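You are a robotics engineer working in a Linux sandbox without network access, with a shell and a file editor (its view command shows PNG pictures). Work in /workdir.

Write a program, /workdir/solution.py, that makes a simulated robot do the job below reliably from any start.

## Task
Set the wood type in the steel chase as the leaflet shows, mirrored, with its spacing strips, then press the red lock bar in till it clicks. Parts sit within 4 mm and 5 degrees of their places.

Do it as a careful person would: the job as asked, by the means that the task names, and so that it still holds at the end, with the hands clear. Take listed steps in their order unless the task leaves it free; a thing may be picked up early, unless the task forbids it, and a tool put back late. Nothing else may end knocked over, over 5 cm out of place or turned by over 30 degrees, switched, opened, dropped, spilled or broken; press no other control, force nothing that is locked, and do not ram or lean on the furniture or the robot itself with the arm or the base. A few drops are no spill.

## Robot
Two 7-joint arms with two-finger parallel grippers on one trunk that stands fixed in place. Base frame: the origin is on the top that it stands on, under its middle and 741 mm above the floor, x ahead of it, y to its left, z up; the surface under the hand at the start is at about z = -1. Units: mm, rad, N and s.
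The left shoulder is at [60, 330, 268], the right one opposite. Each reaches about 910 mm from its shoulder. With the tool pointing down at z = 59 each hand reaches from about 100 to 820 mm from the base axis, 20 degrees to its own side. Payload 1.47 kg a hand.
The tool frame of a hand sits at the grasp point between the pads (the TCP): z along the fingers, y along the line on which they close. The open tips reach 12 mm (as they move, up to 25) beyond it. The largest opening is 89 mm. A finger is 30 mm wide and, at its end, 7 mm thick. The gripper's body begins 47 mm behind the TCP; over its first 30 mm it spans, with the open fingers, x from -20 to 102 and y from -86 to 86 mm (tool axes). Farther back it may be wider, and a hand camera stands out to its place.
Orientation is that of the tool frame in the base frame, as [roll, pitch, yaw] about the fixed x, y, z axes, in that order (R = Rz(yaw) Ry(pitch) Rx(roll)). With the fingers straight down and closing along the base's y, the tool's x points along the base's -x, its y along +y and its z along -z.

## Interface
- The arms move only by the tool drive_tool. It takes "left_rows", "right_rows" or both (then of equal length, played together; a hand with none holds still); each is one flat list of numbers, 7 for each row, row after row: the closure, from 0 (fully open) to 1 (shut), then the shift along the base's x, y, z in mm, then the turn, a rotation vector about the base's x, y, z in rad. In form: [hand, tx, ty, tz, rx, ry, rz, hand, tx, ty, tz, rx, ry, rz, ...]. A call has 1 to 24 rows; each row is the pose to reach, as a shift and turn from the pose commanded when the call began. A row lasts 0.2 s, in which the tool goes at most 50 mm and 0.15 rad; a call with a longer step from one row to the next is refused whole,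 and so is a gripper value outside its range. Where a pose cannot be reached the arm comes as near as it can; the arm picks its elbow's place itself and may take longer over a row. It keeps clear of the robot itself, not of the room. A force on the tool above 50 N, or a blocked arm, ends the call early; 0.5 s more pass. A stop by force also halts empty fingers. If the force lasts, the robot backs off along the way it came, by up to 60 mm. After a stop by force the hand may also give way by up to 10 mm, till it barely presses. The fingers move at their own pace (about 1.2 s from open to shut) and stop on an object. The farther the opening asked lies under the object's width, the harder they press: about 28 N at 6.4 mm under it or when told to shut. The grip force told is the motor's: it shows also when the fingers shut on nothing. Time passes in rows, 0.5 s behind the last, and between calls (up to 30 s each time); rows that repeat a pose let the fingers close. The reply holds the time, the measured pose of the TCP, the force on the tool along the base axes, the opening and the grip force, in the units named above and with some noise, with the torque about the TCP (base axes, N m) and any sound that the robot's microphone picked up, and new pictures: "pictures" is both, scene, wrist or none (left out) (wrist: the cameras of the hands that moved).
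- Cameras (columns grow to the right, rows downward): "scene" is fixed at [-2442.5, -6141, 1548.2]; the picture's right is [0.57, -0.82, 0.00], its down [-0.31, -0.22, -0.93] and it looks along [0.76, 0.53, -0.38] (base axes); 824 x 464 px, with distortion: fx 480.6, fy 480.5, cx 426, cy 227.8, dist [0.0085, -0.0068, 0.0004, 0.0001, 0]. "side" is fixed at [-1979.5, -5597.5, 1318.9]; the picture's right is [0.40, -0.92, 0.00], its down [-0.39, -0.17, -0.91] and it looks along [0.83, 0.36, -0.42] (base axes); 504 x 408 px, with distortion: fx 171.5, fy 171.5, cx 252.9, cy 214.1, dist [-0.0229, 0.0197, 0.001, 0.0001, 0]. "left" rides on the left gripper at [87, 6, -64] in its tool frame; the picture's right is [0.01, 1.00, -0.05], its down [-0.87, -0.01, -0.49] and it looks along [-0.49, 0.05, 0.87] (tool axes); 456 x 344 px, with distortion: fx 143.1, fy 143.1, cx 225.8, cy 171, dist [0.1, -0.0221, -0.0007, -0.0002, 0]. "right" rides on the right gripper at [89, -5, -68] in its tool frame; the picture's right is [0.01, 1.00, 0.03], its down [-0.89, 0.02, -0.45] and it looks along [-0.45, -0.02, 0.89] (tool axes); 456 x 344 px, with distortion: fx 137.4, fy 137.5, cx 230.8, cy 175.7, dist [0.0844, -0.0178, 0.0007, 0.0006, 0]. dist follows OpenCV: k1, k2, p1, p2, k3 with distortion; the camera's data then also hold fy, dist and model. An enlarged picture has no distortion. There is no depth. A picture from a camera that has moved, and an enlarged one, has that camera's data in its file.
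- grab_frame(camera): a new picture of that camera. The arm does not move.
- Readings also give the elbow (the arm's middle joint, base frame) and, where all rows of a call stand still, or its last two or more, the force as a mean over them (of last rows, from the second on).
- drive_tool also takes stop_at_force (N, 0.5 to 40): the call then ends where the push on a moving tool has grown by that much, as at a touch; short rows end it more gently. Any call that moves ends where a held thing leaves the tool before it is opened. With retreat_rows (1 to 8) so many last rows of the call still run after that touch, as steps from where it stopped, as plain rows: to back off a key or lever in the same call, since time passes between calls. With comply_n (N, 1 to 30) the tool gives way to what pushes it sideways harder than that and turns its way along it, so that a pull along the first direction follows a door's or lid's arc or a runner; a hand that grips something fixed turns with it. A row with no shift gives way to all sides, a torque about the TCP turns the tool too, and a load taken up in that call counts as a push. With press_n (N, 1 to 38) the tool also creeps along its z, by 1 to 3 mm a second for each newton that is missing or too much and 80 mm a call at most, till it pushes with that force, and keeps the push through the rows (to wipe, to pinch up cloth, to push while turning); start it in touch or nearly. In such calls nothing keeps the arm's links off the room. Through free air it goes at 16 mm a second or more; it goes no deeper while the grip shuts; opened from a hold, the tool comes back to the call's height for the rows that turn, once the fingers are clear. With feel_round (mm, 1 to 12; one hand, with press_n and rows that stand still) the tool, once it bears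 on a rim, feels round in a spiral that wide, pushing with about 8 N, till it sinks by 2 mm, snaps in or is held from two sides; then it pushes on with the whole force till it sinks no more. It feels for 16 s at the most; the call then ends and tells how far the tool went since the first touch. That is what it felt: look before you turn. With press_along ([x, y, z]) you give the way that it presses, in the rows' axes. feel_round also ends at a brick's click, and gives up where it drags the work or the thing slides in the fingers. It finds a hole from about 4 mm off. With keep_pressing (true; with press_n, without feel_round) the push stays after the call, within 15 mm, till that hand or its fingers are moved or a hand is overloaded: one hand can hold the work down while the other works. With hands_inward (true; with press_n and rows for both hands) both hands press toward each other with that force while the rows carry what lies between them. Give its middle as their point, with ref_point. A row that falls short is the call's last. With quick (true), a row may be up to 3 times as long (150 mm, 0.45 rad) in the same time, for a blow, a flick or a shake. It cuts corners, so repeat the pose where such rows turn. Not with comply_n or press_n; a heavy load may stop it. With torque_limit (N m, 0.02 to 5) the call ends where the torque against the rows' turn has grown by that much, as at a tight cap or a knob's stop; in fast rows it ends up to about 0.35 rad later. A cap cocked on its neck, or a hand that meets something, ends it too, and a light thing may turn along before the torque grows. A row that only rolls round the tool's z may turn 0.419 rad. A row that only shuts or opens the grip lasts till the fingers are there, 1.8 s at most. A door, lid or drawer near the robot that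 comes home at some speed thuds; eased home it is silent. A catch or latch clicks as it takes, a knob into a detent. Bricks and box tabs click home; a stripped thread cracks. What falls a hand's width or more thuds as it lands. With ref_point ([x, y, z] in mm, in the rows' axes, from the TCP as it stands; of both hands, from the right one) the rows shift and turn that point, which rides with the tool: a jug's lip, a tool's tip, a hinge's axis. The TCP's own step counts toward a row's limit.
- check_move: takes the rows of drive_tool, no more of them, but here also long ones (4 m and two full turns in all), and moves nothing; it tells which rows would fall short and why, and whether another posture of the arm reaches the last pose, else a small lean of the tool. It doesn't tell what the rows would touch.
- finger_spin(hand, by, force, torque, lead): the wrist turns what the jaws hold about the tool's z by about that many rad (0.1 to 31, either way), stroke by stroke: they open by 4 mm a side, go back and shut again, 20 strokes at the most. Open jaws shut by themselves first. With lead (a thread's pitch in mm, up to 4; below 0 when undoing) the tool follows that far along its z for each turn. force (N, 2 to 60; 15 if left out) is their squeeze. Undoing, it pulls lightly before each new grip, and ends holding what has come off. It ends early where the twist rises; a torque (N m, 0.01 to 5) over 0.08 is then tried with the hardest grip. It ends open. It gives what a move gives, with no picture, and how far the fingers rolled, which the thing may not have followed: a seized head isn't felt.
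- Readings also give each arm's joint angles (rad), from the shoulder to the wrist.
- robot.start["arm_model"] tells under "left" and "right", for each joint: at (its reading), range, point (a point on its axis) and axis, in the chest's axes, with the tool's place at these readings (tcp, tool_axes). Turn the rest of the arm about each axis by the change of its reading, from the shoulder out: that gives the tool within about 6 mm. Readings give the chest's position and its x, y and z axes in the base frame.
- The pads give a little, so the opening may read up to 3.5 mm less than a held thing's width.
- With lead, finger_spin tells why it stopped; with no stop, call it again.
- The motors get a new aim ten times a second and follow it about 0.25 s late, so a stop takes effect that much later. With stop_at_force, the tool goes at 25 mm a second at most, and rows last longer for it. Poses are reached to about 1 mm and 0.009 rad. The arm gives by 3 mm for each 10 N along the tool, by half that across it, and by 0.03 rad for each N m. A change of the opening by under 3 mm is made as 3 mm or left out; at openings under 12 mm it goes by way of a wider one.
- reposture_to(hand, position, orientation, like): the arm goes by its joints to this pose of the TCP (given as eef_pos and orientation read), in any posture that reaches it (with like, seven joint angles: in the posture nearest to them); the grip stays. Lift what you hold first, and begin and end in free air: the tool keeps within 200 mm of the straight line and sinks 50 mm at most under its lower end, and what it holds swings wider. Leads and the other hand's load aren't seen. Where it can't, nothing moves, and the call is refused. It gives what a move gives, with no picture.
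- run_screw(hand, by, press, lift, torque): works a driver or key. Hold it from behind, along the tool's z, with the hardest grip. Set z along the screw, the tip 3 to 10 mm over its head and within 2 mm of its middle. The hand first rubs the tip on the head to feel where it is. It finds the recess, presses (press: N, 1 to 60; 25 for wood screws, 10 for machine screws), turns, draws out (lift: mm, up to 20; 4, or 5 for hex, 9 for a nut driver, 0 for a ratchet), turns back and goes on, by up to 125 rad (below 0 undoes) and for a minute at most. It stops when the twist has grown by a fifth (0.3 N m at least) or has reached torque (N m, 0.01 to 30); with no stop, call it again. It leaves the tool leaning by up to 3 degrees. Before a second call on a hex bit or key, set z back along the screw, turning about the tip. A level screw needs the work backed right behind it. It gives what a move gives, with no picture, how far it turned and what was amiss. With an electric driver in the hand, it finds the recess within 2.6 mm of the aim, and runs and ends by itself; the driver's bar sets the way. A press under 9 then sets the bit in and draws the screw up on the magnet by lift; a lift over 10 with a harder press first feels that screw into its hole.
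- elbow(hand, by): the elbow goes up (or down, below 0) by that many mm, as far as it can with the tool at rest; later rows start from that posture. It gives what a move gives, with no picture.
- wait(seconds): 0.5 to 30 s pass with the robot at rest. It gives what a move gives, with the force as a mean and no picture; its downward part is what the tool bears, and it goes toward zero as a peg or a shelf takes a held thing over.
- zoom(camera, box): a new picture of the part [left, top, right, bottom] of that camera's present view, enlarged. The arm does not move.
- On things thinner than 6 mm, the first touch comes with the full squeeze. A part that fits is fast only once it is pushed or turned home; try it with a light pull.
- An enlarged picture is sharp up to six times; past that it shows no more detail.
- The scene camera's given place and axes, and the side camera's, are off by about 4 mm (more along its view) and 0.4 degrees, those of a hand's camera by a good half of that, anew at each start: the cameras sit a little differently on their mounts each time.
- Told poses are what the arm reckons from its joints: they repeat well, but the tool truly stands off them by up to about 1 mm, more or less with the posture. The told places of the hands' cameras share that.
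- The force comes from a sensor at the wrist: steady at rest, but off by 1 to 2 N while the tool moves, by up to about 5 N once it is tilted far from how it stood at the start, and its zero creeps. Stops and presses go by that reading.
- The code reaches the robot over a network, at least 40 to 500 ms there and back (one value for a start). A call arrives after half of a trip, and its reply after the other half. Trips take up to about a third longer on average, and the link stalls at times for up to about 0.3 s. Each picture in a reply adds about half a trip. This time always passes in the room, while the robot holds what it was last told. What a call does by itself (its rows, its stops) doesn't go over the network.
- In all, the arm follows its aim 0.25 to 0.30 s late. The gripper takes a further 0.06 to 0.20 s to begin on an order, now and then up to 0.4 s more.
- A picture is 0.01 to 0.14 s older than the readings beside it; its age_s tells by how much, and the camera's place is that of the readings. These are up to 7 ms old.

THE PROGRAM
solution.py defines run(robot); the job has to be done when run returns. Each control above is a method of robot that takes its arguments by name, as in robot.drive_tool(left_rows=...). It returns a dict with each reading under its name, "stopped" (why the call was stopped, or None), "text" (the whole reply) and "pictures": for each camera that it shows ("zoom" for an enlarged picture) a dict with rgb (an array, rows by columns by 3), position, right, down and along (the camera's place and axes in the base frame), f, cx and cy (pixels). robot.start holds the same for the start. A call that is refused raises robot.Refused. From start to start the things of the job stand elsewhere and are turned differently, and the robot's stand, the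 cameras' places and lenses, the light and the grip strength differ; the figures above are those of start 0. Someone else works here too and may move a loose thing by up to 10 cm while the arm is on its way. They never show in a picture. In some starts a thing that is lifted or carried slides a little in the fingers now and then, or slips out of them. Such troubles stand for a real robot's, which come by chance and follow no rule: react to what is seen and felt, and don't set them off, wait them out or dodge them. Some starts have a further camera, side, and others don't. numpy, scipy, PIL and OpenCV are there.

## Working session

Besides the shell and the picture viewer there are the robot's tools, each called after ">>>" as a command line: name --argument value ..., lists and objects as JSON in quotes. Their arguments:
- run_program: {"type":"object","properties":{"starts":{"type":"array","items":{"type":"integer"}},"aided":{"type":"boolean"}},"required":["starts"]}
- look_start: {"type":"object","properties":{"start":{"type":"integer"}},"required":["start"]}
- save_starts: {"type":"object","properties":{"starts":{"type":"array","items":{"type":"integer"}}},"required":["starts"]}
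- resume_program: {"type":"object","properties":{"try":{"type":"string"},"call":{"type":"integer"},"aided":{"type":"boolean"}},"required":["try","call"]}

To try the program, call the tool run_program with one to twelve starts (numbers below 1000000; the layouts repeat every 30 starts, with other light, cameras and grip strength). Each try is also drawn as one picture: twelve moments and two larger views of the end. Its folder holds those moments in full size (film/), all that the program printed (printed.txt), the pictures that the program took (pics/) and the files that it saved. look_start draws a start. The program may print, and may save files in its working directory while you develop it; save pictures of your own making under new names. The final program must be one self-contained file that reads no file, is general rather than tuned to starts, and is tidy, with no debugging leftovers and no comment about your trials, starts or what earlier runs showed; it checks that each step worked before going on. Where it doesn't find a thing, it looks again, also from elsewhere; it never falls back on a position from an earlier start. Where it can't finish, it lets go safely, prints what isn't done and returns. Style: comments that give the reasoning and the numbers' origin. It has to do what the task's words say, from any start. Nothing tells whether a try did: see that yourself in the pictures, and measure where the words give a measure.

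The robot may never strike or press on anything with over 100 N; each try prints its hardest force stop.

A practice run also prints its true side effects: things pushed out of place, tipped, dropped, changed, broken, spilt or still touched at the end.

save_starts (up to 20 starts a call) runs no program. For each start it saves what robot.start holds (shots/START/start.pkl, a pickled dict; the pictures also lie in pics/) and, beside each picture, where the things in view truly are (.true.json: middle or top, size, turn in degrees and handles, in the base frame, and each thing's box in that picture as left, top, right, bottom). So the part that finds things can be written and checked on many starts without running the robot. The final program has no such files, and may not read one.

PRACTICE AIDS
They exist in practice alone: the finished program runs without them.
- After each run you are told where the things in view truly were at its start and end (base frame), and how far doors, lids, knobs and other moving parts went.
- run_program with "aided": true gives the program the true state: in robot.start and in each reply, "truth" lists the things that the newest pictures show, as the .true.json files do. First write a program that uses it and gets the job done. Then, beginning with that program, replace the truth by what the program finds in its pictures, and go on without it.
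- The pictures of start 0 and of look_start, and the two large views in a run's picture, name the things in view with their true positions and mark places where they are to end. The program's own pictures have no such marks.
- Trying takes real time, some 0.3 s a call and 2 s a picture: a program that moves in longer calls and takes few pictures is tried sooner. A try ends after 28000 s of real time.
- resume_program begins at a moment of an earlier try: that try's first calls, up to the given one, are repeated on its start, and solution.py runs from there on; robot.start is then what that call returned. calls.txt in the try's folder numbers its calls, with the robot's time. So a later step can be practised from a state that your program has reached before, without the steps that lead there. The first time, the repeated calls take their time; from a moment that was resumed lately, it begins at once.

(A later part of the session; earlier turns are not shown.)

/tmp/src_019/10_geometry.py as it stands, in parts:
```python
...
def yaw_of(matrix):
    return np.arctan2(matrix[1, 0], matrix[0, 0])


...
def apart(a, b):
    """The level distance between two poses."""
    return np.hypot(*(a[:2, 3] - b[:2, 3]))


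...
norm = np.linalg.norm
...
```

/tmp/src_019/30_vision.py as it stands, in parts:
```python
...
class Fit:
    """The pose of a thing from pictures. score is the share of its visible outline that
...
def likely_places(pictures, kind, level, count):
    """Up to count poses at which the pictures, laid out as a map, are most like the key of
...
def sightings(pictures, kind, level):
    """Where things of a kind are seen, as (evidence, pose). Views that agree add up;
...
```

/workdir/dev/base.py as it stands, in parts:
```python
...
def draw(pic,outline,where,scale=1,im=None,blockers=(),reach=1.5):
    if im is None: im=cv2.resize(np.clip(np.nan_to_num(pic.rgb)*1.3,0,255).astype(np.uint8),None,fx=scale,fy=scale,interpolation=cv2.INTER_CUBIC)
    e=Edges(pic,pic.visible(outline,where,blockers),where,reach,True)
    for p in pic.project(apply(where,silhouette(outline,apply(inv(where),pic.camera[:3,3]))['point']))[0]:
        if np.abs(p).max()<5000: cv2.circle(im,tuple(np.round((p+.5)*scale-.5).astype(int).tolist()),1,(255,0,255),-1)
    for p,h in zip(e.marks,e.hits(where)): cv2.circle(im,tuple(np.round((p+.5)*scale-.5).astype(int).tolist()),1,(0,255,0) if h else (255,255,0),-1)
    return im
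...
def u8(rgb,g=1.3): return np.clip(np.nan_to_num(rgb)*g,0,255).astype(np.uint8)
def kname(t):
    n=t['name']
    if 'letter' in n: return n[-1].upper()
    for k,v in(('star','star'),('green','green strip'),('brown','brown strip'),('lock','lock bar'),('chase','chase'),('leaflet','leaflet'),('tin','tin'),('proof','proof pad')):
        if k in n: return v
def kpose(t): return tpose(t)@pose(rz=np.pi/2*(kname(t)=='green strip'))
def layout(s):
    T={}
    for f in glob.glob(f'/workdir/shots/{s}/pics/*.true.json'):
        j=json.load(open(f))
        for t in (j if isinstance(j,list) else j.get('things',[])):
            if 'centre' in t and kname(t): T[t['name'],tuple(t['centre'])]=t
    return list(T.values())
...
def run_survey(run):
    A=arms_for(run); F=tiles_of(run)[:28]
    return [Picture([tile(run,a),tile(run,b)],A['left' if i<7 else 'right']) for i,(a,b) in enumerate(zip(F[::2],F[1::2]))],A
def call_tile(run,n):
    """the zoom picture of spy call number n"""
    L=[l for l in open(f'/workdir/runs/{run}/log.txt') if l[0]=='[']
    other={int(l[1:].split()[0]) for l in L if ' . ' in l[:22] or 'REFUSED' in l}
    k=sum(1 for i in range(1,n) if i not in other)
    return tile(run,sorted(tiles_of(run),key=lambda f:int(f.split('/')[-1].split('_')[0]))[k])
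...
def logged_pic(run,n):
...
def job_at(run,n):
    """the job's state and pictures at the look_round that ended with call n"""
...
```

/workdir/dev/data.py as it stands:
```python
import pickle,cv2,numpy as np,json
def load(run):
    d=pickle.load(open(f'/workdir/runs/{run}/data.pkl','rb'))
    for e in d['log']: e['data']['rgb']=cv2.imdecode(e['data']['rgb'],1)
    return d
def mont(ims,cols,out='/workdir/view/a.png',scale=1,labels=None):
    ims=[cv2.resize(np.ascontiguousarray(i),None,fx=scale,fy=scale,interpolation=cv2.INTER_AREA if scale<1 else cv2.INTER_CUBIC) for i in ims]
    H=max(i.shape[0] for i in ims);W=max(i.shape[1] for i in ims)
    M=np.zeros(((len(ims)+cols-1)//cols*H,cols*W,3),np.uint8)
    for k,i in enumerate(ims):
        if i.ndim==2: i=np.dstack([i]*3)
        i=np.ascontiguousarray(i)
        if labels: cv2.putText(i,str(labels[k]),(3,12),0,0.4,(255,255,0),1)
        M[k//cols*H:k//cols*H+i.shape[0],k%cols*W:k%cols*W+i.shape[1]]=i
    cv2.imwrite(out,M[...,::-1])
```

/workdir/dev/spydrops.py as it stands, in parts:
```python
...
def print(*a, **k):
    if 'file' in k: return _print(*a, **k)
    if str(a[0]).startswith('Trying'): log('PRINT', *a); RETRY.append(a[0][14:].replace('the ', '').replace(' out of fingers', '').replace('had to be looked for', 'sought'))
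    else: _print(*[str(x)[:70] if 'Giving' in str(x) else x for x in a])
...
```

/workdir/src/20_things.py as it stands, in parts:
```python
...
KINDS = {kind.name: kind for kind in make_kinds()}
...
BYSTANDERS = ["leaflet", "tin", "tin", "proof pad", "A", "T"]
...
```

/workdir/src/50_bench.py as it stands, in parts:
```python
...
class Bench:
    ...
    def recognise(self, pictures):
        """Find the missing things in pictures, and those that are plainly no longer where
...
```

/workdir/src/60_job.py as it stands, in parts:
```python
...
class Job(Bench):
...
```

View /workdir/view/a.png

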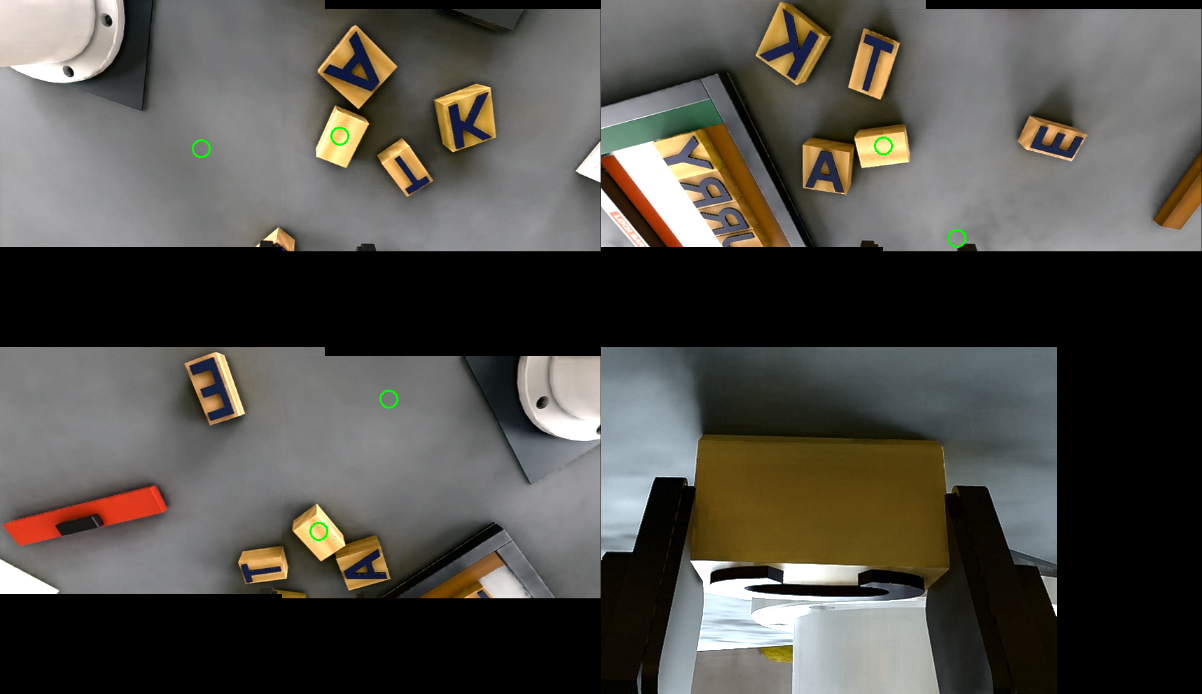

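>>> run_program --starts '[9,10,11,12,13,15,16,17]' --aided true

```text
start 9: the program ran to its end; ended at 1138 s after 687 calls; force stops 1, the hardest at 50 N; side effects: none; picture: runs/020_start9/film.png
truly, at the start (base frame, mm): steel chase middle [297.0, 137.0, 5.0], turned -94.0 degrees; green spacing strip middle [332.0, 576.0, 3.0], turned 84.0 degrees; brown spacing strip middle [419.0, 376.0, 3.0], turned 31.0 degrees; brown spacing strip middle [330.0, -376.0, 3.0], turned -167.0 degrees; wood letter u middle [267.0, 318.0, 8.0], turned 16.0 degrees; wood letter r middle [175.0, 5.0, 8.0], turned 21.0 degrees; wood letter y middle [443.0, 78.0, 8.0], turned 72.0 degrees; wood letter w middle [399.0, 479.0, 8.0], turned -13.0 degrees; wood letter e middle [174.0, 473.0, 8.0], turned -35.0 degrees; wood letter e middle [507.0, 567.0, 8.0], turned 60.0 degrees; wood letter k middle [326.0, 395.0, 8.0], turned -174.0 degrees; star block middle [433.0, -192.0, 8.0], turned -22.0 degrees; lock bar middle [279.0, -216.0, 7.0], turned -7.0 degrees; wood letter t middle [365.0, -117.0, 8.0], turned -112.0 degrees; leaflet middle [647.0, 83.0, 129.0], turned -94.0 degrees; wood letter a middle [273.0, -27.0, 8.0], turned -98.0 degrees
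truly, at the end (base frame, mm): steel chase middle [297.0, 137.0, 5.0], turned -94.0 degrees; green spacing strip middle [302.0, 216.0, 7.0], turned -94.0 degrees; brown spacing strip middle [361.0, 122.0, 7.0], turned 86.0 degrees; brown spacing strip middle [299.0, 127.0, 7.0], turned -94.0 degrees; wood letter c middle [326.0, 60.0, 12.0], turned -94.0 degrees; wood letter u middle [328.0, 90.0, 12.0], turned -94.0 degrees; wood letter r middle [332.0, 152.0, 12.0], turned -94.0 degrees; wood letter r middle [330.0, 120.0, 12.0], turned -94.0 degrees; wood letter y middle [334.0, 186.0, 12.0], turned -94.0 degrees; wood letter w middle [264.0, 72.0, 12.0], turned -94.0 degrees; wood letter e middle [268.0, 130.0, 12.0], turned -94.0 degrees; wood letter e middle [267.0, 106.0, 12.0], turned -94.0 degrees; wood letter k middle [270.0, 159.0, 12.0], turned -94.0 degrees; star block middle [272.0, 192.0, 12.0], turned -94.0 degrees; lock bar middle [234.0, 131.0, 11.0], turned -94.0 degrees
The forme is set, and the lock bar has clicked.
R: DROP Y. DROP U. DROP E.x2 E lies otherwise than it seemed. DROP lock .
set 14 real 1253 cpu 84

start 10: the program ran to its end; ended at 1305 s after 683 calls; force stops 0; side effects: none; picture: runs/020_start10/film.png
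truly, at the start (base frame, mm): steel chase middle [278.0, 149.0, 5.0], turned -93.0 degrees; green spacing strip middle [353.0, -189.0, 3.0], turned 175.0 degrees; brown spacing strip middle [212.0, 539.0, 3.0], turned -8.0 degrees; brown spacing strip middle [212.0, 700.0, 3.0], turned 35.0 degrees; wood letter c middle [294.0, 451.0, 8.0], turned -166.0 degrees; wood letter u middle [366.0, -46.0, 8.0], turned 5.0 degrees; wood letter r middle [86.0, -95.0, 8.0], turned -128.0 degrees; wood letter r middle [19.0, 436.0, 8.0], turned 159.0 degrees; wood letter y middle [120.0, 20.0, 8.0], turned -57.0 degrees; wood letter w middle [76.0, 120.0, 8.0], turned -150.0 degrees; wood letter e middle [423.0, 387.0, 8.0], turned 87.0 degrees; wood letter e middle [258.0, 377.0, 8.0], turned 55.0 degrees; wood letter k middle [290.0, -10.0, 8.0], turned -173.0 degrees; star block middle [413.0, 600.0, 8.0], turned 18.0 degrees; lock bar middle [203.0, -180.0, 7.0], turned -11.0 degrees; leaflet middle [569.0, 88.0, 129.0], turned -86.0 degrees
truly, at the end (base frame, mm): steel chase middle [278.0, 149.0, 5.0], turned -93.0 degrees; green spacing strip middle [282.0, 229.0, 7.0], turned 87.0 degrees; brown spacing strip middle [342.0, 135.0, 7.0], turned -93.0 degrees; brown spacing strip middle [280.0, 138.0, 7.0], turned 87.0 degrees; wood letter c middle [307.0, 72.0, 12.0], turned -93.0 degrees; wood letter u middle [309.0, 102.0, 12.0], turned -93.0 degrees; wood letter r middle [312.0, 165.0, 12.0], turned -93.0 degrees; wood letter r middle [311.0, 133.0, 12.0], turned -93.0 degrees; wood letter y middle [314.0, 199.0, 12.0], turned -93.0 degrees; wood letter w middle [245.0, 83.0, 12.0], turned -93.0 degrees; wood letter e middle [248.0, 118.0, 12.0], turned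 -93.0 degrees; wood letter e middle [249.0, 142.0, 12.0], turned -93.0 degrees; wood letter k middle [251.0, 171.0, 12.0], turned -93.0 degrees; star block middle [252.0, 204.0, 12.0], turned 87.0 degrees; lock bar middle [215.0, 142.0, 11.0], turned -93.0 degrees
The forme is set, and the lock bar has clicked.
R: DROP brown. DROP Y. DROP U. DROP star. DROP E.x2 DROP W.
set 14 real 1336 cpu 90

start 11: the program ran to its end; ended at 1242 s after 745 calls; force stops 0; side effects: none; picture: runs/020_start11/film.png
truly, at the start (base frame, mm): steel chase middle [288.0, 23.0, -1.0], turned -96.0 degrees; green spacing strip middle [268.0, 217.0, -3.0], turned -99.0 degrees; brown spacing strip middle [498.0, 476.0, -3.0], turned -84.0 degrees; brown spacing strip middle [421.0, -176.0, -3.0], turned -105.0 degrees; wood letter c middle [406.0, 379.0, 2.0], turned -57.0 degrees; wood letter u middle [128.0, -34.0, 2.0], turned 149.0 degrees; wood letter r middle [257.0, 331.0, 2.0], turned -114.0 degrees; wood letter r middle [439.0, 59.0, 2.0], turned 43.0 degrees; wood letter y middle [441.0, -319.0, 2.0], turned -102.0 degrees; wood letter w middle [347.0, -143.0, 2.0], turned 46.0 degrees; wood letter e middle [566.0, 351.0, 2.0], turned 93.0 degrees; wood letter e middle [428.0, 305.0, 2.0], turned -100.0 degrees; wood letter k middle [286.0, -364.0, 2.0], turned -16.0 degrees; star block middle [130.0, -210.0, 2.0], turned 112.0 degrees; lock bar middle [167.0, -337.0, 1.0], turned -102.0 degrees; wood letter t middle [336.0, -271.0, 2.0], turned -121.0 degrees
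truly, at the end (base frame, mm): steel chase middle [288.0, 23.0, -1.0], turned -96.0 degrees; green spacing strip middle [297.0, 102.0, 1.0], turned 84.0 degrees; brown spacing strip middle [290.0, 12.0, 1.0], turned 84.0 degrees; brown spacing strip middle [352.0, 5.0, 1.0], turned -96.0 degrees; wood letter c middle [314.0, -56.0, 6.0], turned -96.0 degrees; wood letter u middle [317.0, -26.0, 6.0], turned -96.0 degrees; wood letter r middle [320.0, 5.0, 6.0], turned -96.0 degrees; wood letter r middle [324.0, 36.0, 6.0], turned -96.0 degrees; wood letter y middle [328.0, 70.0, 6.0], turned -96.0 degrees; wood letter w middle [253.0, -41.0, 6.0], turned -97.0 degrees; wood letter e middle [257.0, -6.0, 6.0], turned -96.0 degrees; wood letter e middle [259.0, 18.0, 6.0], turned -96.0 degrees; wood letter k middle [263.0, 47.0, 6.0], turned -96.0 degrees; star block middle [266.0, 79.0, 6.0], turned 84.0 degrees; lock bar middle [225.0, 20.0, 5.0], turned -96.0 degrees
The forme is set, and the lock bar has clicked.
R: green strip sought. DROP brown.x2 DROP star. star sought. DROP E. E sought. left arm fell short of a pose.x2 left arm has no clear way.x4 DROP lock .
set 14 real 1315 cpu 101

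start 12: the program ran to its end; ended at 1082 s after 737 calls; force stops 0; side effects: none; picture: runs/020_start12/film.png
truly, at the start (base frame, mm): steel chase middle [274.0, -132.0, 7.0], turned -70.0 degrees; green spacing strip middle [305.0, 372.0, 5.0], turned -162.0 degrees; brown spacing strip middle [375.0, 175.0, 5.0], turned -151.0 degrees; brown spacing strip middle [478.0, -344.0, 5.0], turned 128.0 degrees; wood letter r middle [344.0, 414.0, 11.0], turned 32.0 degrees; wood letter y middle [422.0, 67.0, 11.0], turned 20.0 degrees; wood letter e middle [310.0, 62.0, 11.0], turned -17.0 degrees; wood letter e middle [492.0, -462.0, 11.0], turned 42.0 degrees; wood letter k middle [434.0, -76.0, 11.0], turned -97.0 degrees; lock bar middle [407.0, -480.0, 10.0], turned -91.0 degrees; wood letter t middle [381.0, -346.0, 11.0], turned -85.0 degrees; leaflet middle [622.0, 5.0, 132.0], turned -87.0 degrees; wood letter a middle [295.0, -354.0, 11.0], turned -33.0 degrees; proof pad middle [664.0, -538.0, 5.0], turned -29.0 degrees; red poster ink tin middle [636.0, 290.0, 29.0], turned -134.0 degrees
truly, at the end (base frame, mm): steel chase middle [274.0, -132.0, 7.0], turned -70.0 degrees; green spacing strip middle [310.0, 374.0, 5.0], turned -159.0 degrees; brown spacing strip middle [375.0, 175.0, 5.0], turned -151.0 degrees; brown spacing strip middle [478.0, -344.0, 5.0], turned 128.0 degrees; wood letter c middle [212.0, -549.0, 11.0], turned 170.0 degrees; wood letter r middle [344.0, 414.0, 11.0], turned 32.0 degrees; wood letter y middle [422.0, 67.0, 11.0], turned 20.0 degrees; wood letter w middle [188.0, -403.0, 11.0], turned -173.0 degrees; wood letter e middle [310.0, 62.0, 11.0], turned -17.0 degrees; wood letter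 e middle [492.0, -462.0, 11.0], turned 42.0 degrees; wood letter k middle [434.0, -76.0, 11.0], turned -97.0 degrees; lock bar middle [407.0, -480.0, 10.0], turned -91.0 degrees
Giving up: the green strip could not be set. Still to do: set the gree
R: no hand can get at green strip. green strip sought. fingers missed green strip. green strip lies otherwise than it seemed. no hand can get at green strip.x5 green strip sought. no hand can get at green strip.x7 green strip sought. no hand can get at green strip. green strip sought. no hand can get at green strip.x2 green strip sought. no hand can get at green strip.x2 green strip sought.
set 0 real 1204 cpu 187

start 13: the program ran to its end; ended at 926 s after 595 calls; force stops 0; side effects: none; picture: runs/020_start13/film.png
truly, at the start (base frame, mm): steel chase middle [298.0, 235.0, 4.0], turned -84.0 degrees; green spacing strip middle [344.0, 407.0, 2.0], turned -83.0 degrees; brown spacing strip middle [314.0, 560.0, 2.0], turned -166.0 degrees; brown spacing strip middle [488.0, -175.0, 2.0], turned -82.0 degrees; wood letter c middle [459.0, 155.0, 7.0], turned -26.0 degrees; wood letter u middle [519.0, -64.0, 7.0], turned 30.0 degrees; wood letter r middle [450.0, 296.0, 7.0], turned 51.0 degrees; wood letter r middle [282.0, 634.0, 7.0], turned -150.0 degrees; wood letter y middle [468.0, 543.0, 7.0], turned 91.0 degrees; wood letter w middle [197.0, 658.0, 7.0], turned -131.0 degrees; wood letter e middle [247.0, 434.0, 7.0], turned 146.0 degrees; wood letter e middle [216.0, -78.0, 7.0], turned 86.0 degrees; wood letter k middle [435.0, 23.0, 7.0], turned 106.0 degrees; star block middle [149.0, 467.0, 7.0], turned 102.0 degrees; lock bar middle [210.0, -259.0, 6.0], turned 7.0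 degrees; wood letter a middle [329.0, 61.0, 7.0], turned -28.0 degrees
truly, at the end (base frame, mm): steel chase middle [298.0, 235.0, 4.0], turned -84.0 degrees; green spacing strip middle [290.0, 315.0, 6.0], turned -84.0 degrees; brown spacing strip middle [364.0, 232.0, 6.0], turned -84.0 degrees; brown spacing strip middle [302.0, 225.0, 6.0], turned -84.0 degrees; wood letter c middle [340.0, 164.0, 11.0], turned -84.0 degrees; wood letter u middle [337.0, 193.0, 11.0], turned -84.0 degrees; wood letter r middle [330.0, 257.0, 11.0], turned -84.0 degrees; wood letter r middle [333.0, 225.0, 11.0], turned -84.0 degrees; wood letter y middle [326.0, 290.0, 11.0], turned -84.0 degrees; wood letter w middle [277.0, 166.0, 11.0], turned -84.0 degrees; wood letter e middle [271.0, 224.0, 11.0], turned -84.0 degrees; wood letter e middle [274.0, 200.0, 11.0], turned -84.0 degrees; wood letter k middle [268.0, 253.0, 11.0], turned -84.0 degrees; star block middle [264.0, 286.0, 11.0], turned -84.0 degrees; lock bar middle [237.0, 218.0, 10.0], turned -84.0 degrees
The forme is set, and the lock bar has clicked.
R: green strip sought. green strip caught on something.x2 DROP C. C caught on something. DROP brown. DROP E.x2
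set 14 real 1026 cpu 77

start 15: the program ran to its end; ended at 509 s after 386 calls; force stops 0; side effects: none; picture: runs/020_start15/film.png
truly, at the start (base frame, mm): steel chase middle [337.0, -155.0, 4.0], turned -47.0 degrees; green spacing strip middle [668.0, -380.0, 2.0], turned -148.0 degrees; brown spacing strip middle [-65.0, 141.0, 2.0], turned -10.0 degrees; brown spacing strip middle [149.0, 142.0, 2.0], turned -42.0 degrees; wood letter c middle [505.0, -111.0, 8.0], turned -17.0 degrees; wood letter u middle [117.0, -79.0, 8.0], turned -80.0 degrees; wood letter r middle [277.0, 85.0, 8.0], turned 74.0 degrees; wood letter r middle [168.0, -349.0, 8.0], turned -37.0 degrees; wood letter y middle [218.0, -272.0, 8.0], turned 52.0 degrees; wood letter w middle [36.0, -81.0, 8.0], turned -141.0 degrees; wood letter e middle [108.0, -196.0, 8.0], turned -6.0 degrees; wood letter e middle [117.0, 66.0, 8.0], turned -105.0 degrees; wood letter k middle [593.0, -390.0, 8.0], turned 125.0 degrees; star block middle [261.0, 4.0, 8.0], turned -152.0 degrees; lock bar middle [496.0, -516.0, 7.0], turned -107.0 degrees; leaflet middle [509.0, 124.0, 129.0], turned -47.0 degrees
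truly, at the end (base frame, mm): steel chase middle [337.0, -155.0, 4.0], turned -47.0 degrees; green spacing strip middle [668.0, -380.0, 2.0], turned -148.0 degrees; brown spacing strip middle [-65.0, 141.0, 2.0], turned -10.0 degrees; brown spacing strip middle [149.0, 142.0, 2.0], turned -42.0 degrees; wood letter c middle [505.0, -111.0, 8.0], turned -17.0 degrees; wood letter u middle [117.0, -79.0, 8.0], turned -80.0 degrees; wood letter r middle [277.0, 85.0, 8.0], turned 74.0 degrees; wood letter r middle [168.0, -349.0, 8.0], turned -37.0 degrees; wood letter y middle [218.0, -272.0, 8.0], turned 52.0 degrees; wood letter w middle [36.0, -81.0, 8.0], turned -141.0 degrees; wood letter e middle [108.0, -196.0, 8.0], turned -6.0 degrees; wood letter e middle [117.0, 66.0, 8.0], turned -105.0 degrees; wood letter k middle [593.0, -390.0, 8.0], turned 125.0 degrees; star block middle [261.0, 4.0, 8.0], turned -152.0 degrees; lock bar middle [496.0, -516.0, 7.0], turned -107.0 degrees
Giving up: the left camera could not be calibrated. Still to do: set t
R: chase sought.x5
set 0 real 608 cpu 77

start 16: the program ran to its end; ended at 835 s after 530 calls; force stops 0; side effects: none; picture: runs/020_start16/film.png
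truly, at the start (base frame, mm): steel chase middle [282.0, -99.0, 1.0], turned -107.0 degrees; green spacing strip middle [330.0, -601.0, -1.0], turned 62.0 degrees; brown spacing strip middle [336.0, 188.0, -1.0], turned -128.0 degrees; brown spacing strip middle [193.0, 241.0, -1.0], turned 1.0 degrees; wood letter c middle [124.0, 127.0, 5.0], turned 128.0 degrees; wood letter u middle [289.0, -432.0, 5.0], turned -35.0 degrees; wood letter r middle [442.0, -82.0, 5.0], turned 93.0 degrees; wood letter r middle [453.0, 128.0, 5.0], turned -172.0 degrees; wood letter y middle [371.0, 308.0, 5.0], turned -70.0 degrees; wood letter w middle [513.0, 178.0, 5.0], turned 150.0 degrees; wood letter e middle [399.0, -422.0, 5.0], turned 36.0 degrees; wood letter e middle [48.0, -189.0, 5.0], turned -60.0 degrees; wood letter k middle [139.0, -219.0, 5.0], turned 109.0 degrees; star block middle [457.0, 342.0, 5.0], turned -161.0 degrees; lock bar middle [90.0, -443.0, 3.0], turned -15.0 degrees; leaflet middle [603.0, -175.0, 126.0], turned -99.0 degrees
truly, at the end (base frame, mm): steel chase middle [282.0, -99.0, 1.0], turned -107.0 degrees; green spacing strip middle [305.0, -22.0, 3.0], turned -107.0 degrees; brown spacing strip middle [340.0, -128.0, 3.0], turned -107.0 degrees; brown spacing strip middle [193.0, 241.0, -1.0], turned 1.0 degrees; wood letter c middle [124.0, 127.0, 5.0], turned 128.0 degrees; wood letter u middle [234.0, -110.0, 12.0], turned -167.0 degrees; wood letter r middle [319.0, -91.0, 9.0], turned -107.0 degrees; wood letter r middle [309.0, -122.0, 9.0], turned -108.0 degrees; wood letter y middle [329.0, -59.0, 9.0], turned -107.0 degrees; wood letter w middle [513.0, 178.0, 5.0], turned 150.0 degrees; wood letter e middle [399.0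, -422.0, 5.0], turned 36.0 degrees; wood letter e middle [48.0, -189.0, 5.0], turned -60.0 degrees; wood letter k middle [139.0, -219.0, 5.0], turned 109.0 degrees; star block middle [457.0, 342.0, 5.0], turned -161.0 degrees; lock bar middle [90.0, -443.0, 3.0], turned -15.0 degrees
Giving up: the U is nowhere to be seen. Still to do: set the U, set th
R: DROP brown. DROP Y. DROP R. DROP U.
set 5 real 941 cpu 116

start 17: the program ran to its end; ended at 1501 s after 985 calls; force stops 0; side effects: none; picture: runs/020_start17/film.png
truly, at the start (base frame, mm): steel chase middle [309.0, 5.0, 3.0], turned 168.0 degrees; green spacing strip middle [390.0, -196.0, 1.0], turned -17.0 degrees; brown spacing strip middle [450.0, 303.0, 1.0], turned 6.0 degrees; brown spacing strip middle [346.0, 202.0, 1.0], turned -35.0 degrees; wood letter c middle [338.0, 411.0, 7.0], turned -139.0 degrees; wood letter u middle [253.0, 424.0, 7.0], turned -81.0 degrees; wood letter r middle [319.0, -148.0, 7.0], turned -179.0 degrees; wood letter r middle [481.0, 105.0, 7.0], turned -123.0 degrees; wood letter y middle [496.0, 202.0, 7.0], turned 53.0 degrees; wood letter w middle [239.0, 307.0, 7.0], turned 136.0 degrees; wood letter e middle [316.0, 321.0, 7.0], turned 102.0 degrees; star block middle [378.0, -318.0, 7.0], turned -126.0 degrees; lock bar middle [248.0, -347.0, 6.0], turned -22.0 degrees; leaflet middle [619.0, -25.0, 128.0], turned -97.0 degrees; wood letter a middle [233.0, -111.0, 7.0], turned -93.0 degrees; wood letter t middle [279.0, -213.0, 7.0], turned -105.0 degrees
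truly, at the end (base frame, mm): steel chase middle [309.0, 5.0, 3.0], turned 168.0 degrees; green spacing strip middle [387.0, -11.0, 5.0], turned 168.0 degrees; brown spacing strip middle [299.0, 4.0, 5.0], turned -12.0 degrees; brown spacing strip middle [287.0, -57.0, 5.0], turned -12.0 degrees; wood letter c middle [228.0, -13.0, 11.0], turned 168.0 degrees; wood letter u middle [257.0, -19.0, 11.0], turned 168.0 degrees; wood letter r middle [319.0, -32.0, 11.0], turned 168.0 degrees; wood letter r middle [288.0, -25.0, 11.0], turned 168.0 degrees; wood letter y middle [353.0, -39.0, 11.0], turned 168.0 degrees; wood letter w middle [239.0, 307.0, 7.0], turned 136.0 degrees; wood letter e middle [269.0, 60.0, 11.0], turned -31.0 degrees; star block middle [367.0, 22.0, 11.0], turned -12.0 degrees; lock bar middle [248.0, -347.0, 6.0], turned -22.0 degrees
Giving up: the E is nowhere to be seen. Still to do: set the E, set th
R: DROP R. right arm has no clear way. R lies otherwise than it seemed. DROP C. DROP K. DROP E. E slipped.
set 11 real 1580 cpu 183
```

```bash
cd /workdir && W=165 dev/lg 020_start12 | grep -v 'TROUBLE\| search \| inspect \|recognised; missing \[\]' | sed -n '12,40p'; ls runs/020_start12/*.pkl | head -4; echo; W=165 dev/lg 020_start15 | grep -v 'TROUBLE\| search \| inspect \|recognised; missing \[\]' | head -24
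```

```text
[63 103] sight r chase [277.25 -132.94 -1.14] [1. -1. -1227.] score 0.94 weak 0.82 seen 1.00 err [3.24 -0.94 -0.14] -0.3deg tilt 0 
[64 107] . drive r 18 [275.8 -133.3 38.2] F [-0.1 -0.2 0. ] gap 0.0 
[65 113] . drive r 24 [276.3 -132.9 27.4] F [-0.3 -0.3 0.2] gap 0.0 stopped in row 24: the force
[66 114] . wait r 0 [276.4 -132.9 27.4] F [-0.3 -0.2 0.1] gap 0.0 
[67 116] . drive r 3 [275. -134. 80.1] F [-0.2 -0.4 -0.2] gap 0.0 
[67 116] CAL right table -0.86 [1.26 -0.35 -3.65] [-2. 0. 7.]
[67 116] park right
[75 132] sight l chase [270.67 -130.66 -1.24] [4. 3. -1235.] score 1.00 weak 1.00 seen 1.00 err [-3.33 1.3 -0.24] -0.8deg tilt 0 
[77 136] sight l chase [275.9 -129.01 -1.54] [1. -2. -1233.] score 1.00 weak 1.00 seen 1.00 err [1.88 2.99 -0.54] -0.6deg tilt 0 
[79 139] sight l chase [278.82 -134.23 -1.33] [0. -2. -1235.] score 1.00 weak 1.00 seen 1.00 err [4.81 -2.22 -0.33] -0.7deg tilt 0 
[81 142] sight l chase [273.51 -136.7 -1.33] [1. 0. -1234.] score 1.00 weak 1.00 seen 0.95 err [-0.49 -4.71 -0.33] -0.7deg tilt 0 
[82 144] . drive l 2 [245.6 -145.9 70.2] F [0.1 -0.3 0.3] gap 0.0 
[84 148] sight l chase [278.46 -130.98 -1.5 ] [1. -3. -1235.] score 1.00 weak 1.00 seen 1.00 err [4.44 1.03 -0.5 ] -0.8deg tilt 0 
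[85 153] . drive l 18 [273.4 -136.5 40.6] F [0.3 -0.5 0.2] gap 0.0 
[86 158] . drive l 24 [273.2 -136.7 28. ] F [-0.1 -0.4 0.6] gap 0.0 
[87 160] . drive l 24 [273.2 -136.7 28. ] F [-0.2 -0.4 0.5] gap 0.0 stopped in row 6: the force
[88 161] . wait l 0 [273.2 -136.6 28. ] F [-0.3 0.1 0.3] gap 0.0 
[89 162] . drive l 3 [273.9 -136.3 81.9] F [-0.2 -0.6 0. ] gap 0.0 
[89 162] CAL left table -0.26 [3.53 -0.33 -1.54] [-2. 3. 3.]
[89 162] pick green strip
[101 178] inspected green strip True [309.01 370.08 -0.18] [11. -174. -1287.] lean 0.16 score 0.82 ev 46 seen 0.90 err [3.2 -1.39 0.74] -2.3deg tilt 0
[101 178] PRINT Trying again: no hand can get at the green strip.
[101 178] pick green strip
[101 178] grip left tilt 0.75 width 20.0 gap 33.0 [35 0 3]
[107 192] . drive l 2 [321. 308.7 79. ] F [-0.1 0.5 -0.8] gap 32.9 
[121 209] inspected green strip True [309.28 370.77 3.79] [163. -208. -1262.] lean 0.25 score 0.91 ev 57 seen 0.86 err [2.82 -1.27 4.61] -1.1deg tilt 0
[121 209] PRINT Trying again: the green strip had to be looked for.
[121 209] pick green strip
[121 209] grip left tilt 0.6 width 20.0 gap 33.0 [35 0 3]
runs/020_start12/round101.pkl
runs/020_start12/round121.pkl
runs/020_start12/round146.pkl
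runs/020_start12/round157.pkl

[1 1] . drive l 3 [531.7 4.5 344.9] F [0.4 0.5 -0.1] gap 88.7 
[2 2] . drive r 1 [372. -275.1 345.1] F [0.1 0.2 0.2] gap 88.7 
[2 2] park right
[4 8] park left
[7 17] survey
[28 30] park left
[54 84] sight r chase [335.75 -157.26 -5.92] [-1. 0. -824.] score 1.00 weak 1.00 seen 1.00 err [-1.24 -2.25 -1.92] -0.2deg tilt 0 
[56 88] sight r chase [339.62 -157.37 -5.44] [-1. 0. -824.] score 1.00 weak 1.00 seen 1.00 err [2.63 -2.36 -1.44] -0.2deg tilt 0 
[58 91] sight r chase [338.52 -152.24 -5.46] [-1. 1. -822.] score 1.00 weak 1.00 seen 1.00 err [1.53 2.76 -1.46] -0.1deg tilt 0 
[60 94] sight r chase [335.21 -153.39 -5.11] [-2. 2. -825.] score 1.00 weak 1.00 seen 1.00 err [-1.77 1.62 -1.11] -0.3deg tilt 0 
[61 96] . drive r 2 [312.9 -176.3 70.3] F [0.1 0. -0.1] gap 0.0 
[63 101] sight r chase [338.22 -158.32 -5.62] [-1. 0. -824.] score 1.00 weak 1.00 seen 1.00 err [1.22 -3.31 -1.62] -0.2deg tilt 0 
[64 106] . drive r 18 [335.2 -153.2 36.1] F [-0.2 -0.3 0.1] gap 0.0 
[65 111] . drive r 24 [334.8 -153.5 24.7] F [-0.4 0. 0.1] gap 0.0 
[66 112] . drive r 24 [334.8 -153.5 24.4] F [-0.4 -0.2 0.4] gap 0.0 stopped in row 3: the force
[67 113] . wait r 0 [334.9 -153.5 24.4] F [-0.4 -0.2 0.1] gap 0.0 
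[68 115] . drive r 3 [335.6 -153.2 78.7] F [-0.3 -0.4 0.1] gap 0.0 
[68 115] CAL right table -3.86 [-1.51 2.58 0.88] [-2. 1. 6.]
[68 115] park right
[76 131] sight l chase [393.78 -204.04 -0.02] [0. -0. -826.] score 0.72 weak 0.20 seen 0.49 err [56.78 -49.04 3.98] -0.3deg tilt 0 
[78 134] sight l chase [338.61 -152.74 -0.12] [0. -0. -827.] score 0.97 weak 0.80 seen 0.29 err [1.61 2.26 3.88] -0.4deg tilt 0 
[89 147] inspected chase False [548.65 -504.91 -2.72] [33. 18. -1827.] lean 0.03 score 0.67 ev 23 seen 0.63 err [211.54 -350.15 1.28] -57.7deg tilt 0
[89 147] park left
[103 169] recognised; missing ['chase']
```

```bash
cd /workdir/dev && python3 - <<'E'
from base import *
ims=[]
for run,n in (('020_start12',101),('020_start15',89)):
    J,pics,d=job_at(run,n)
    ims+=[cv2.resize(u8(p.rgb),None,fx=.75,fy=.75) for p in pics]
ims=[ims[i] for i in (0,3,1,4,2,5)]
ims+=[u8(call_tile('020_start12',108)['rgb']),u8(call_tile('020_start15',76)['rgb'])]
mont(ims,2)
E
cd ..; sed 's/  */ /g' runs/020_start15/log.txt | awk '/CAL right/{f=1} f' | grep -v 'stops so' | head -24 | cut -c1-100
```

```text
[ 68 115] CAL right table -3.86 [-1.51 2.58 0.88] [-2. 1. 6.]
[ 68 115] park right
[ 69 117] . repos r 0 [ 394.4 -415.4 166.8] F [-0.1 -0.2 -0.3] gap 0.0 
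[ 70 120] . repos r 0 [ 232.3 -649.1 255.1] F [ 0. -0.2 0. ] gap 0.0 
[ 71 121] . repos r 0 [ -64.2 -689. 343.9] F [-0.3 -0.2 0.2] gap 0.0 
[ 72 125] . repos l 0 [292.3 690.4 345.3] F [ 0.2 0. -0.3] gap 88.7 
[ 73 127] . repos l 0 [536.6 375.3 344.7] F [0.1 0.3 0.1] gap 88.7 
[ 74 129] . repos l 0 [422.6 -52.4 345. ] F [0.4 0.1 0. ] gap 88.7 
[ 75 131] . repos l 0 [423.1 -51.9 149.8] F [0.5 0. 0.3] gap 88.7 
[ 76 131] sight l chase [ 393.78 -204.04 -0.02] [ 0. -0. -826.] score 0.72 weak 0.20 seen 0.49 err [
[ 77 134] . repos l 0 [ 368.1 -226.8 70.3] F [ 0.2 0.3 -0.1] gap 88.7 
[ 78 134] sight l chase [ 338.61 -152.74 -0.12] [ 0. -0. -827.] score 0.97 weak 0.80 seen 0.29 err [
[ 79 137] . repos l 0 [ 313. -176.6 150.1] F [ 0.2 0.2 -0.2] gap 88.7 
[ 80 137] search chase 
[ 80 137] inspect chase 
[ 81 140] . repos l 0 [ 338.8 -152.7 170.1] F [ 0.1 -0.1 0. ] gap 88.7 
[ 84 144] . repos l 0 [ 338.5 -152.5 170.1] F [ 0.1 0.4 -0.2] gap 88.7 
[ 87 147] . repos l 0 [ 339. -152.8 170.3] F [-0.1 -0.1 -0.1] gap 88.7 
[ 89 147] recognised; missing []
[ 89 147] inspected chase False [ 548.65 -504.91 -2.72] [ 33. 18. -1827.] lean 0.03 score 0.67 ev 23
[ 89 147] inspect chase 
[ 89 147] park left
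[ 90 150] . repos l 0 [ 338.4 -153.6 345.1] F [ 0.3 0.3 -0.6] gap 88.7 
[ 91 152] . repos l 0 [556.8 298.2 345.3] F [ 0.2 0.1 -0.1] gap 88.7 
```

View /workdir/view/a.png

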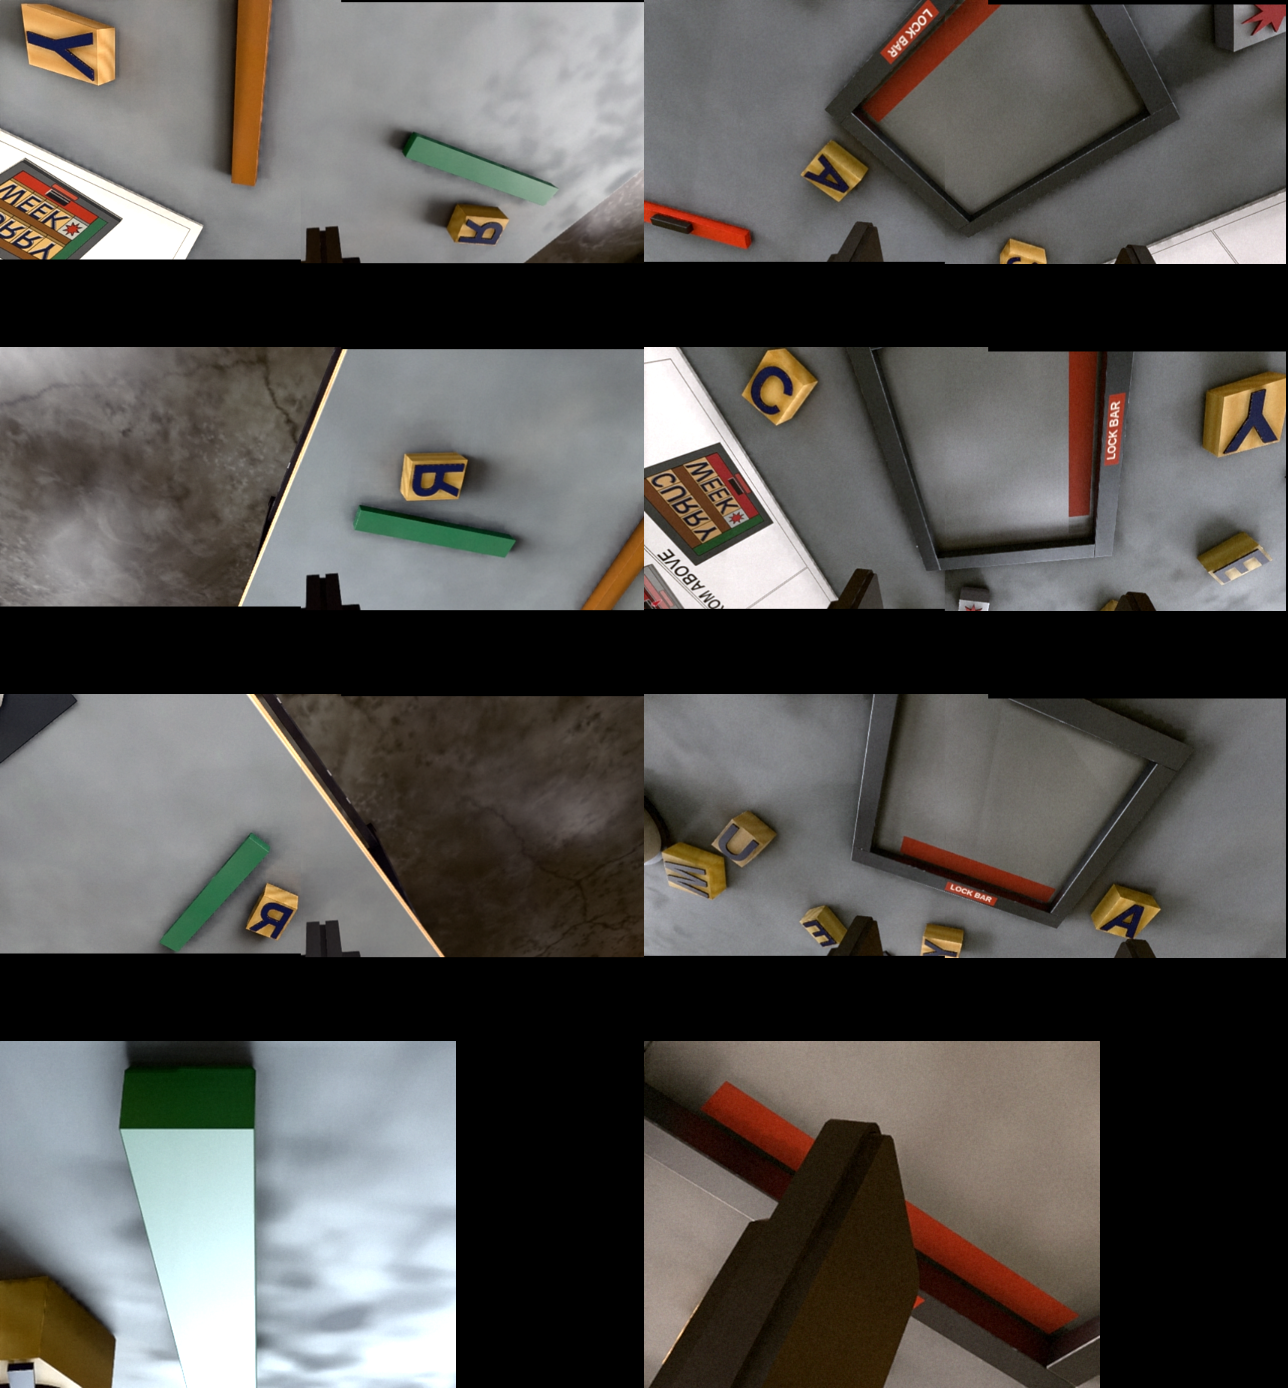

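```bash
cd /workdir/dev && python3 - <<'E'
from base import *
import collections
S=collections.defaultdict(list)
for s in [*range(4),*range(5,30),34]:
    for t in layout(s): S[kname(t),tuple(t['size'])].append(s)
for k,v in sorted(S.items()): print(k,len(v),v if len(v)<6 else '')
J,pics,d=job_at('020_start12',101)
t=[t for t in d['truth'] if kname(t)=='green strip'][0]; print(t)
ims=[draw(p,KINDS['green strip'].outline,kpose(t),1) for p in pics[1:]]
pic,_=logged_pic('020_start12',108); ims.append(draw(pic,KINDS['green strip'].outline,kpose(t),1))
mont(ims,1)
E
```

```text
('A', (40.0, 42.0, 23.0)) 14 
('C', (28.0, 42.0, 23.0)) 25 
('E', (24.0, 42.0, 23.0)) 52 
('K', (34.0, 42.0, 23.0)) 26 
('R', (32.0, 42.0, 23.0)) 53 
('T', (26.0, 42.0, 23.0)) 19 
('U', (30.0, 42.0, 23.0)) 27 
('W', (44.0, 42.0, 23.0)) 25 
('Y', (36.0, 42.0, 23.0)) 28 
('brown strip', (158.0, 20.0, 12.0)) 59 
('chase', (212.0, 182.0, 16.0)) 30 
('green strip', (20.0, 149.0, 12.0)) 30 
('leaflet', (420.0, 193.0, 265.0)) 24 
('lock bar', (158.0, 24.0, 21.0)) 29 
('proof pad', (210.0, 148.0, 12.0)) 3 [12, 26, 27]
('star', (32.0, 42.0, 23.0)) 27 
('tin', (82.0, 82.0, 60.0)) 7 
{'name': 'green spacing strip', 'centre': [305.0, 372.0, 5.0], 'size': [20.0, 149.0, 12.0], 'yaw': -162.0, 'tilt': 0, 'foot_top_z': [-1.0, 11.0]}
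```

View /workdir/view/a.png

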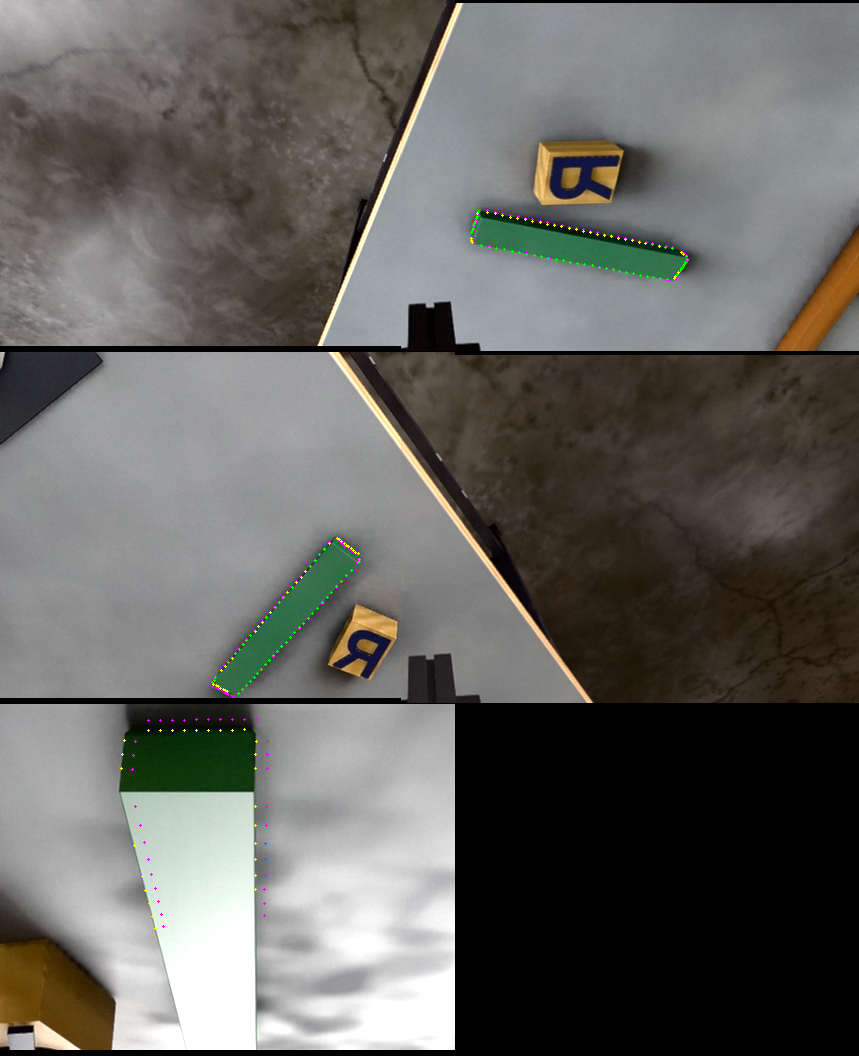

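```bash
cd /workdir/dev && cat > t25.py <<'E'
from base import *
import os
# map errors after the first survey, for runs
for run in sys.argv[1:]:
    s=int(run.split('start')[1]); pics,A=run_survey(run)
    J=Job(types.SimpleNamespace(start=A['left'].robot.start)); J.busy=J.arms[0]; J.recognise(pics)
    T=layout(s%30 if s%30!=4 else 34); out=[]
    for th in J.things:
        if th.where is None: out.append(f'{th.name}:MISSING'); continue
        L=[t for t in T if kname(t)==th.name]
        ev=max([e for e,w in sightings(pics,th.kind,0) if apart(w,th.where)<5],default=0) if th.name in BYSTANDERS else None
        d=min([norm(th.where[:2,3]-t['centre'][:2]) for t in L],default=-1)
        if ev is not None and th.name not in 'AT' or d>12: out.append(f'{th.name}{th.where[:2,3].round()} {np.degrees(yaw_of(th.where)):.0f} d{d:.0f} ev{ev or 0:.1f}')
    print(run,*out,sep=' | ')
E
python3 t25.py 020_start12 020_start15 020_start17; python3 - <<'E'
from base import *
pics,A=run_survey('020_start12')
print([(round(e,1),w[:2,3].round(),round(np.degrees(yaw_of(w)))) for e,w in sorted(sightings(pics,KINDS['leaflet'],0),key=lambda o:-o[0])][:12])
print([(round(e,1),w[:2,3].round()) for e,w in sorted(sightings(pics,KINDS['tin'],0),key=lambda o:-o[0])][:12])
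J,_,d=job_at('020_start12',101); print([(t.name,t.where[:3,3].round()) for t in J.things[15:] if t.where is not None])
E
```

```text
020_start12 | R[116.  33.] -87 d444 ev0.0 | leaflet[192. 410.] -173 d591 ev0.9 | tin[633. 290.] -10 d3 ev2.7 | tin[541. 448.] 20 d185 ev2.0 | proof pad[ 667. -536.] -29 d4 ev2.0
020_start15 | leaflet[506. 121.] -47 d4 ev1.7 | tin[329. 367.] 110 d-1 ev6.2 | tin[253. 443.] 109 d-1 ev6.0 | proof pad[ 833. -264.] -63 d-1 ev1.6
020_start17 | E[104.  32.] 175 d359 ev0.0 | leaflet[619. -25.] -96 d0 ev2.0 | tin[660. 371.] 19 d-1 ev3.0 | tin[805. 457.] 21 d-1 ev2.0 | proof pad[ 508. -492.] -164 d-1 ev2.7
[(np.float64(0.9), array([192., 410.]), -173), (np.float64(0.8), array([180., 410.]), -173), (np.float64(0.8), array([190., 398.]), -172), (np.float64(0.8), array([350., 612.]), 7), (np.float64(0.7), array([129., 398.]), -173), (np.float64(0.7), array([136., 403.]), -173), (np.float64(0.6), array([365., 614.]), 7), (np.float64(0.6), array([130., 390.]), -172), (np.float64(0.6), array([332., 610.]), 7), (np.float64(0.6), array([221., 414.]), -173), (np.float64(0.6), array([360., 611.]), 7), (np.float64(0.5), array([102., 575.]), 7)]
[(np.float64(2.7), array([633., 290.])), (np.float64(2.3), array([630., 288.])), (np.float64(2.0), array([541., 448.]))]
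[('leaflet', array([192., 410.,  -0.])), ('tin', array([633., 290.,  -0.])), ('tin', array([541., 448.,  -0.])), ('proof pad', array([ 667., -536.,   -0.])), ('A', array([ 294., -356.,   -0.])), ('T', array([ 382., -346.,   -0.]))]
```

```bash
cd /workdir/dev && python3 - <<'E'
from base import *
pics,A=run_survey('020_start12'); k=KINDS['leaflet']
t=[t for t in layout(12) if kname(t)=='leaflet'][0]; w=kpose(t); ims=[]
print([(p[0][:2,3].round(),round(np.degrees(yaw_of(p[0])))) for p in likely_places(pics,k,0,10)])
for i,p in enumerate(pics):
    f=Fit([p],k.outline,w,(5,5,2,0,0,.1),(14,7,2,1.5))
    if f.seen>.1: print(i,round(f.score,2),round(f.seen,2),round(f.worth,2)); ims.append(cv2.resize(draw(p,k.outline,f.where),None,fx=.7,fy=.7))
mont(ims[:6],2)
E
```

```text
[(array([217., 411.]), -172), (array([189., 407.]), -172), (array([273., 418.]), -172), (array([161., 404.]), -172), (array([301., 422.]), -172), (array([329., 425.]), -172), (array([129., 399.]), -172), (array([357., 429.]), -172), (array([385., 432.]), -172), (array([413., 436.]), -172)]
4 0.99 0.39 0.38
5 1.0 0.33 0.33
11 1.0 0.36 0.36
12 0.99 0.33 0.32
```

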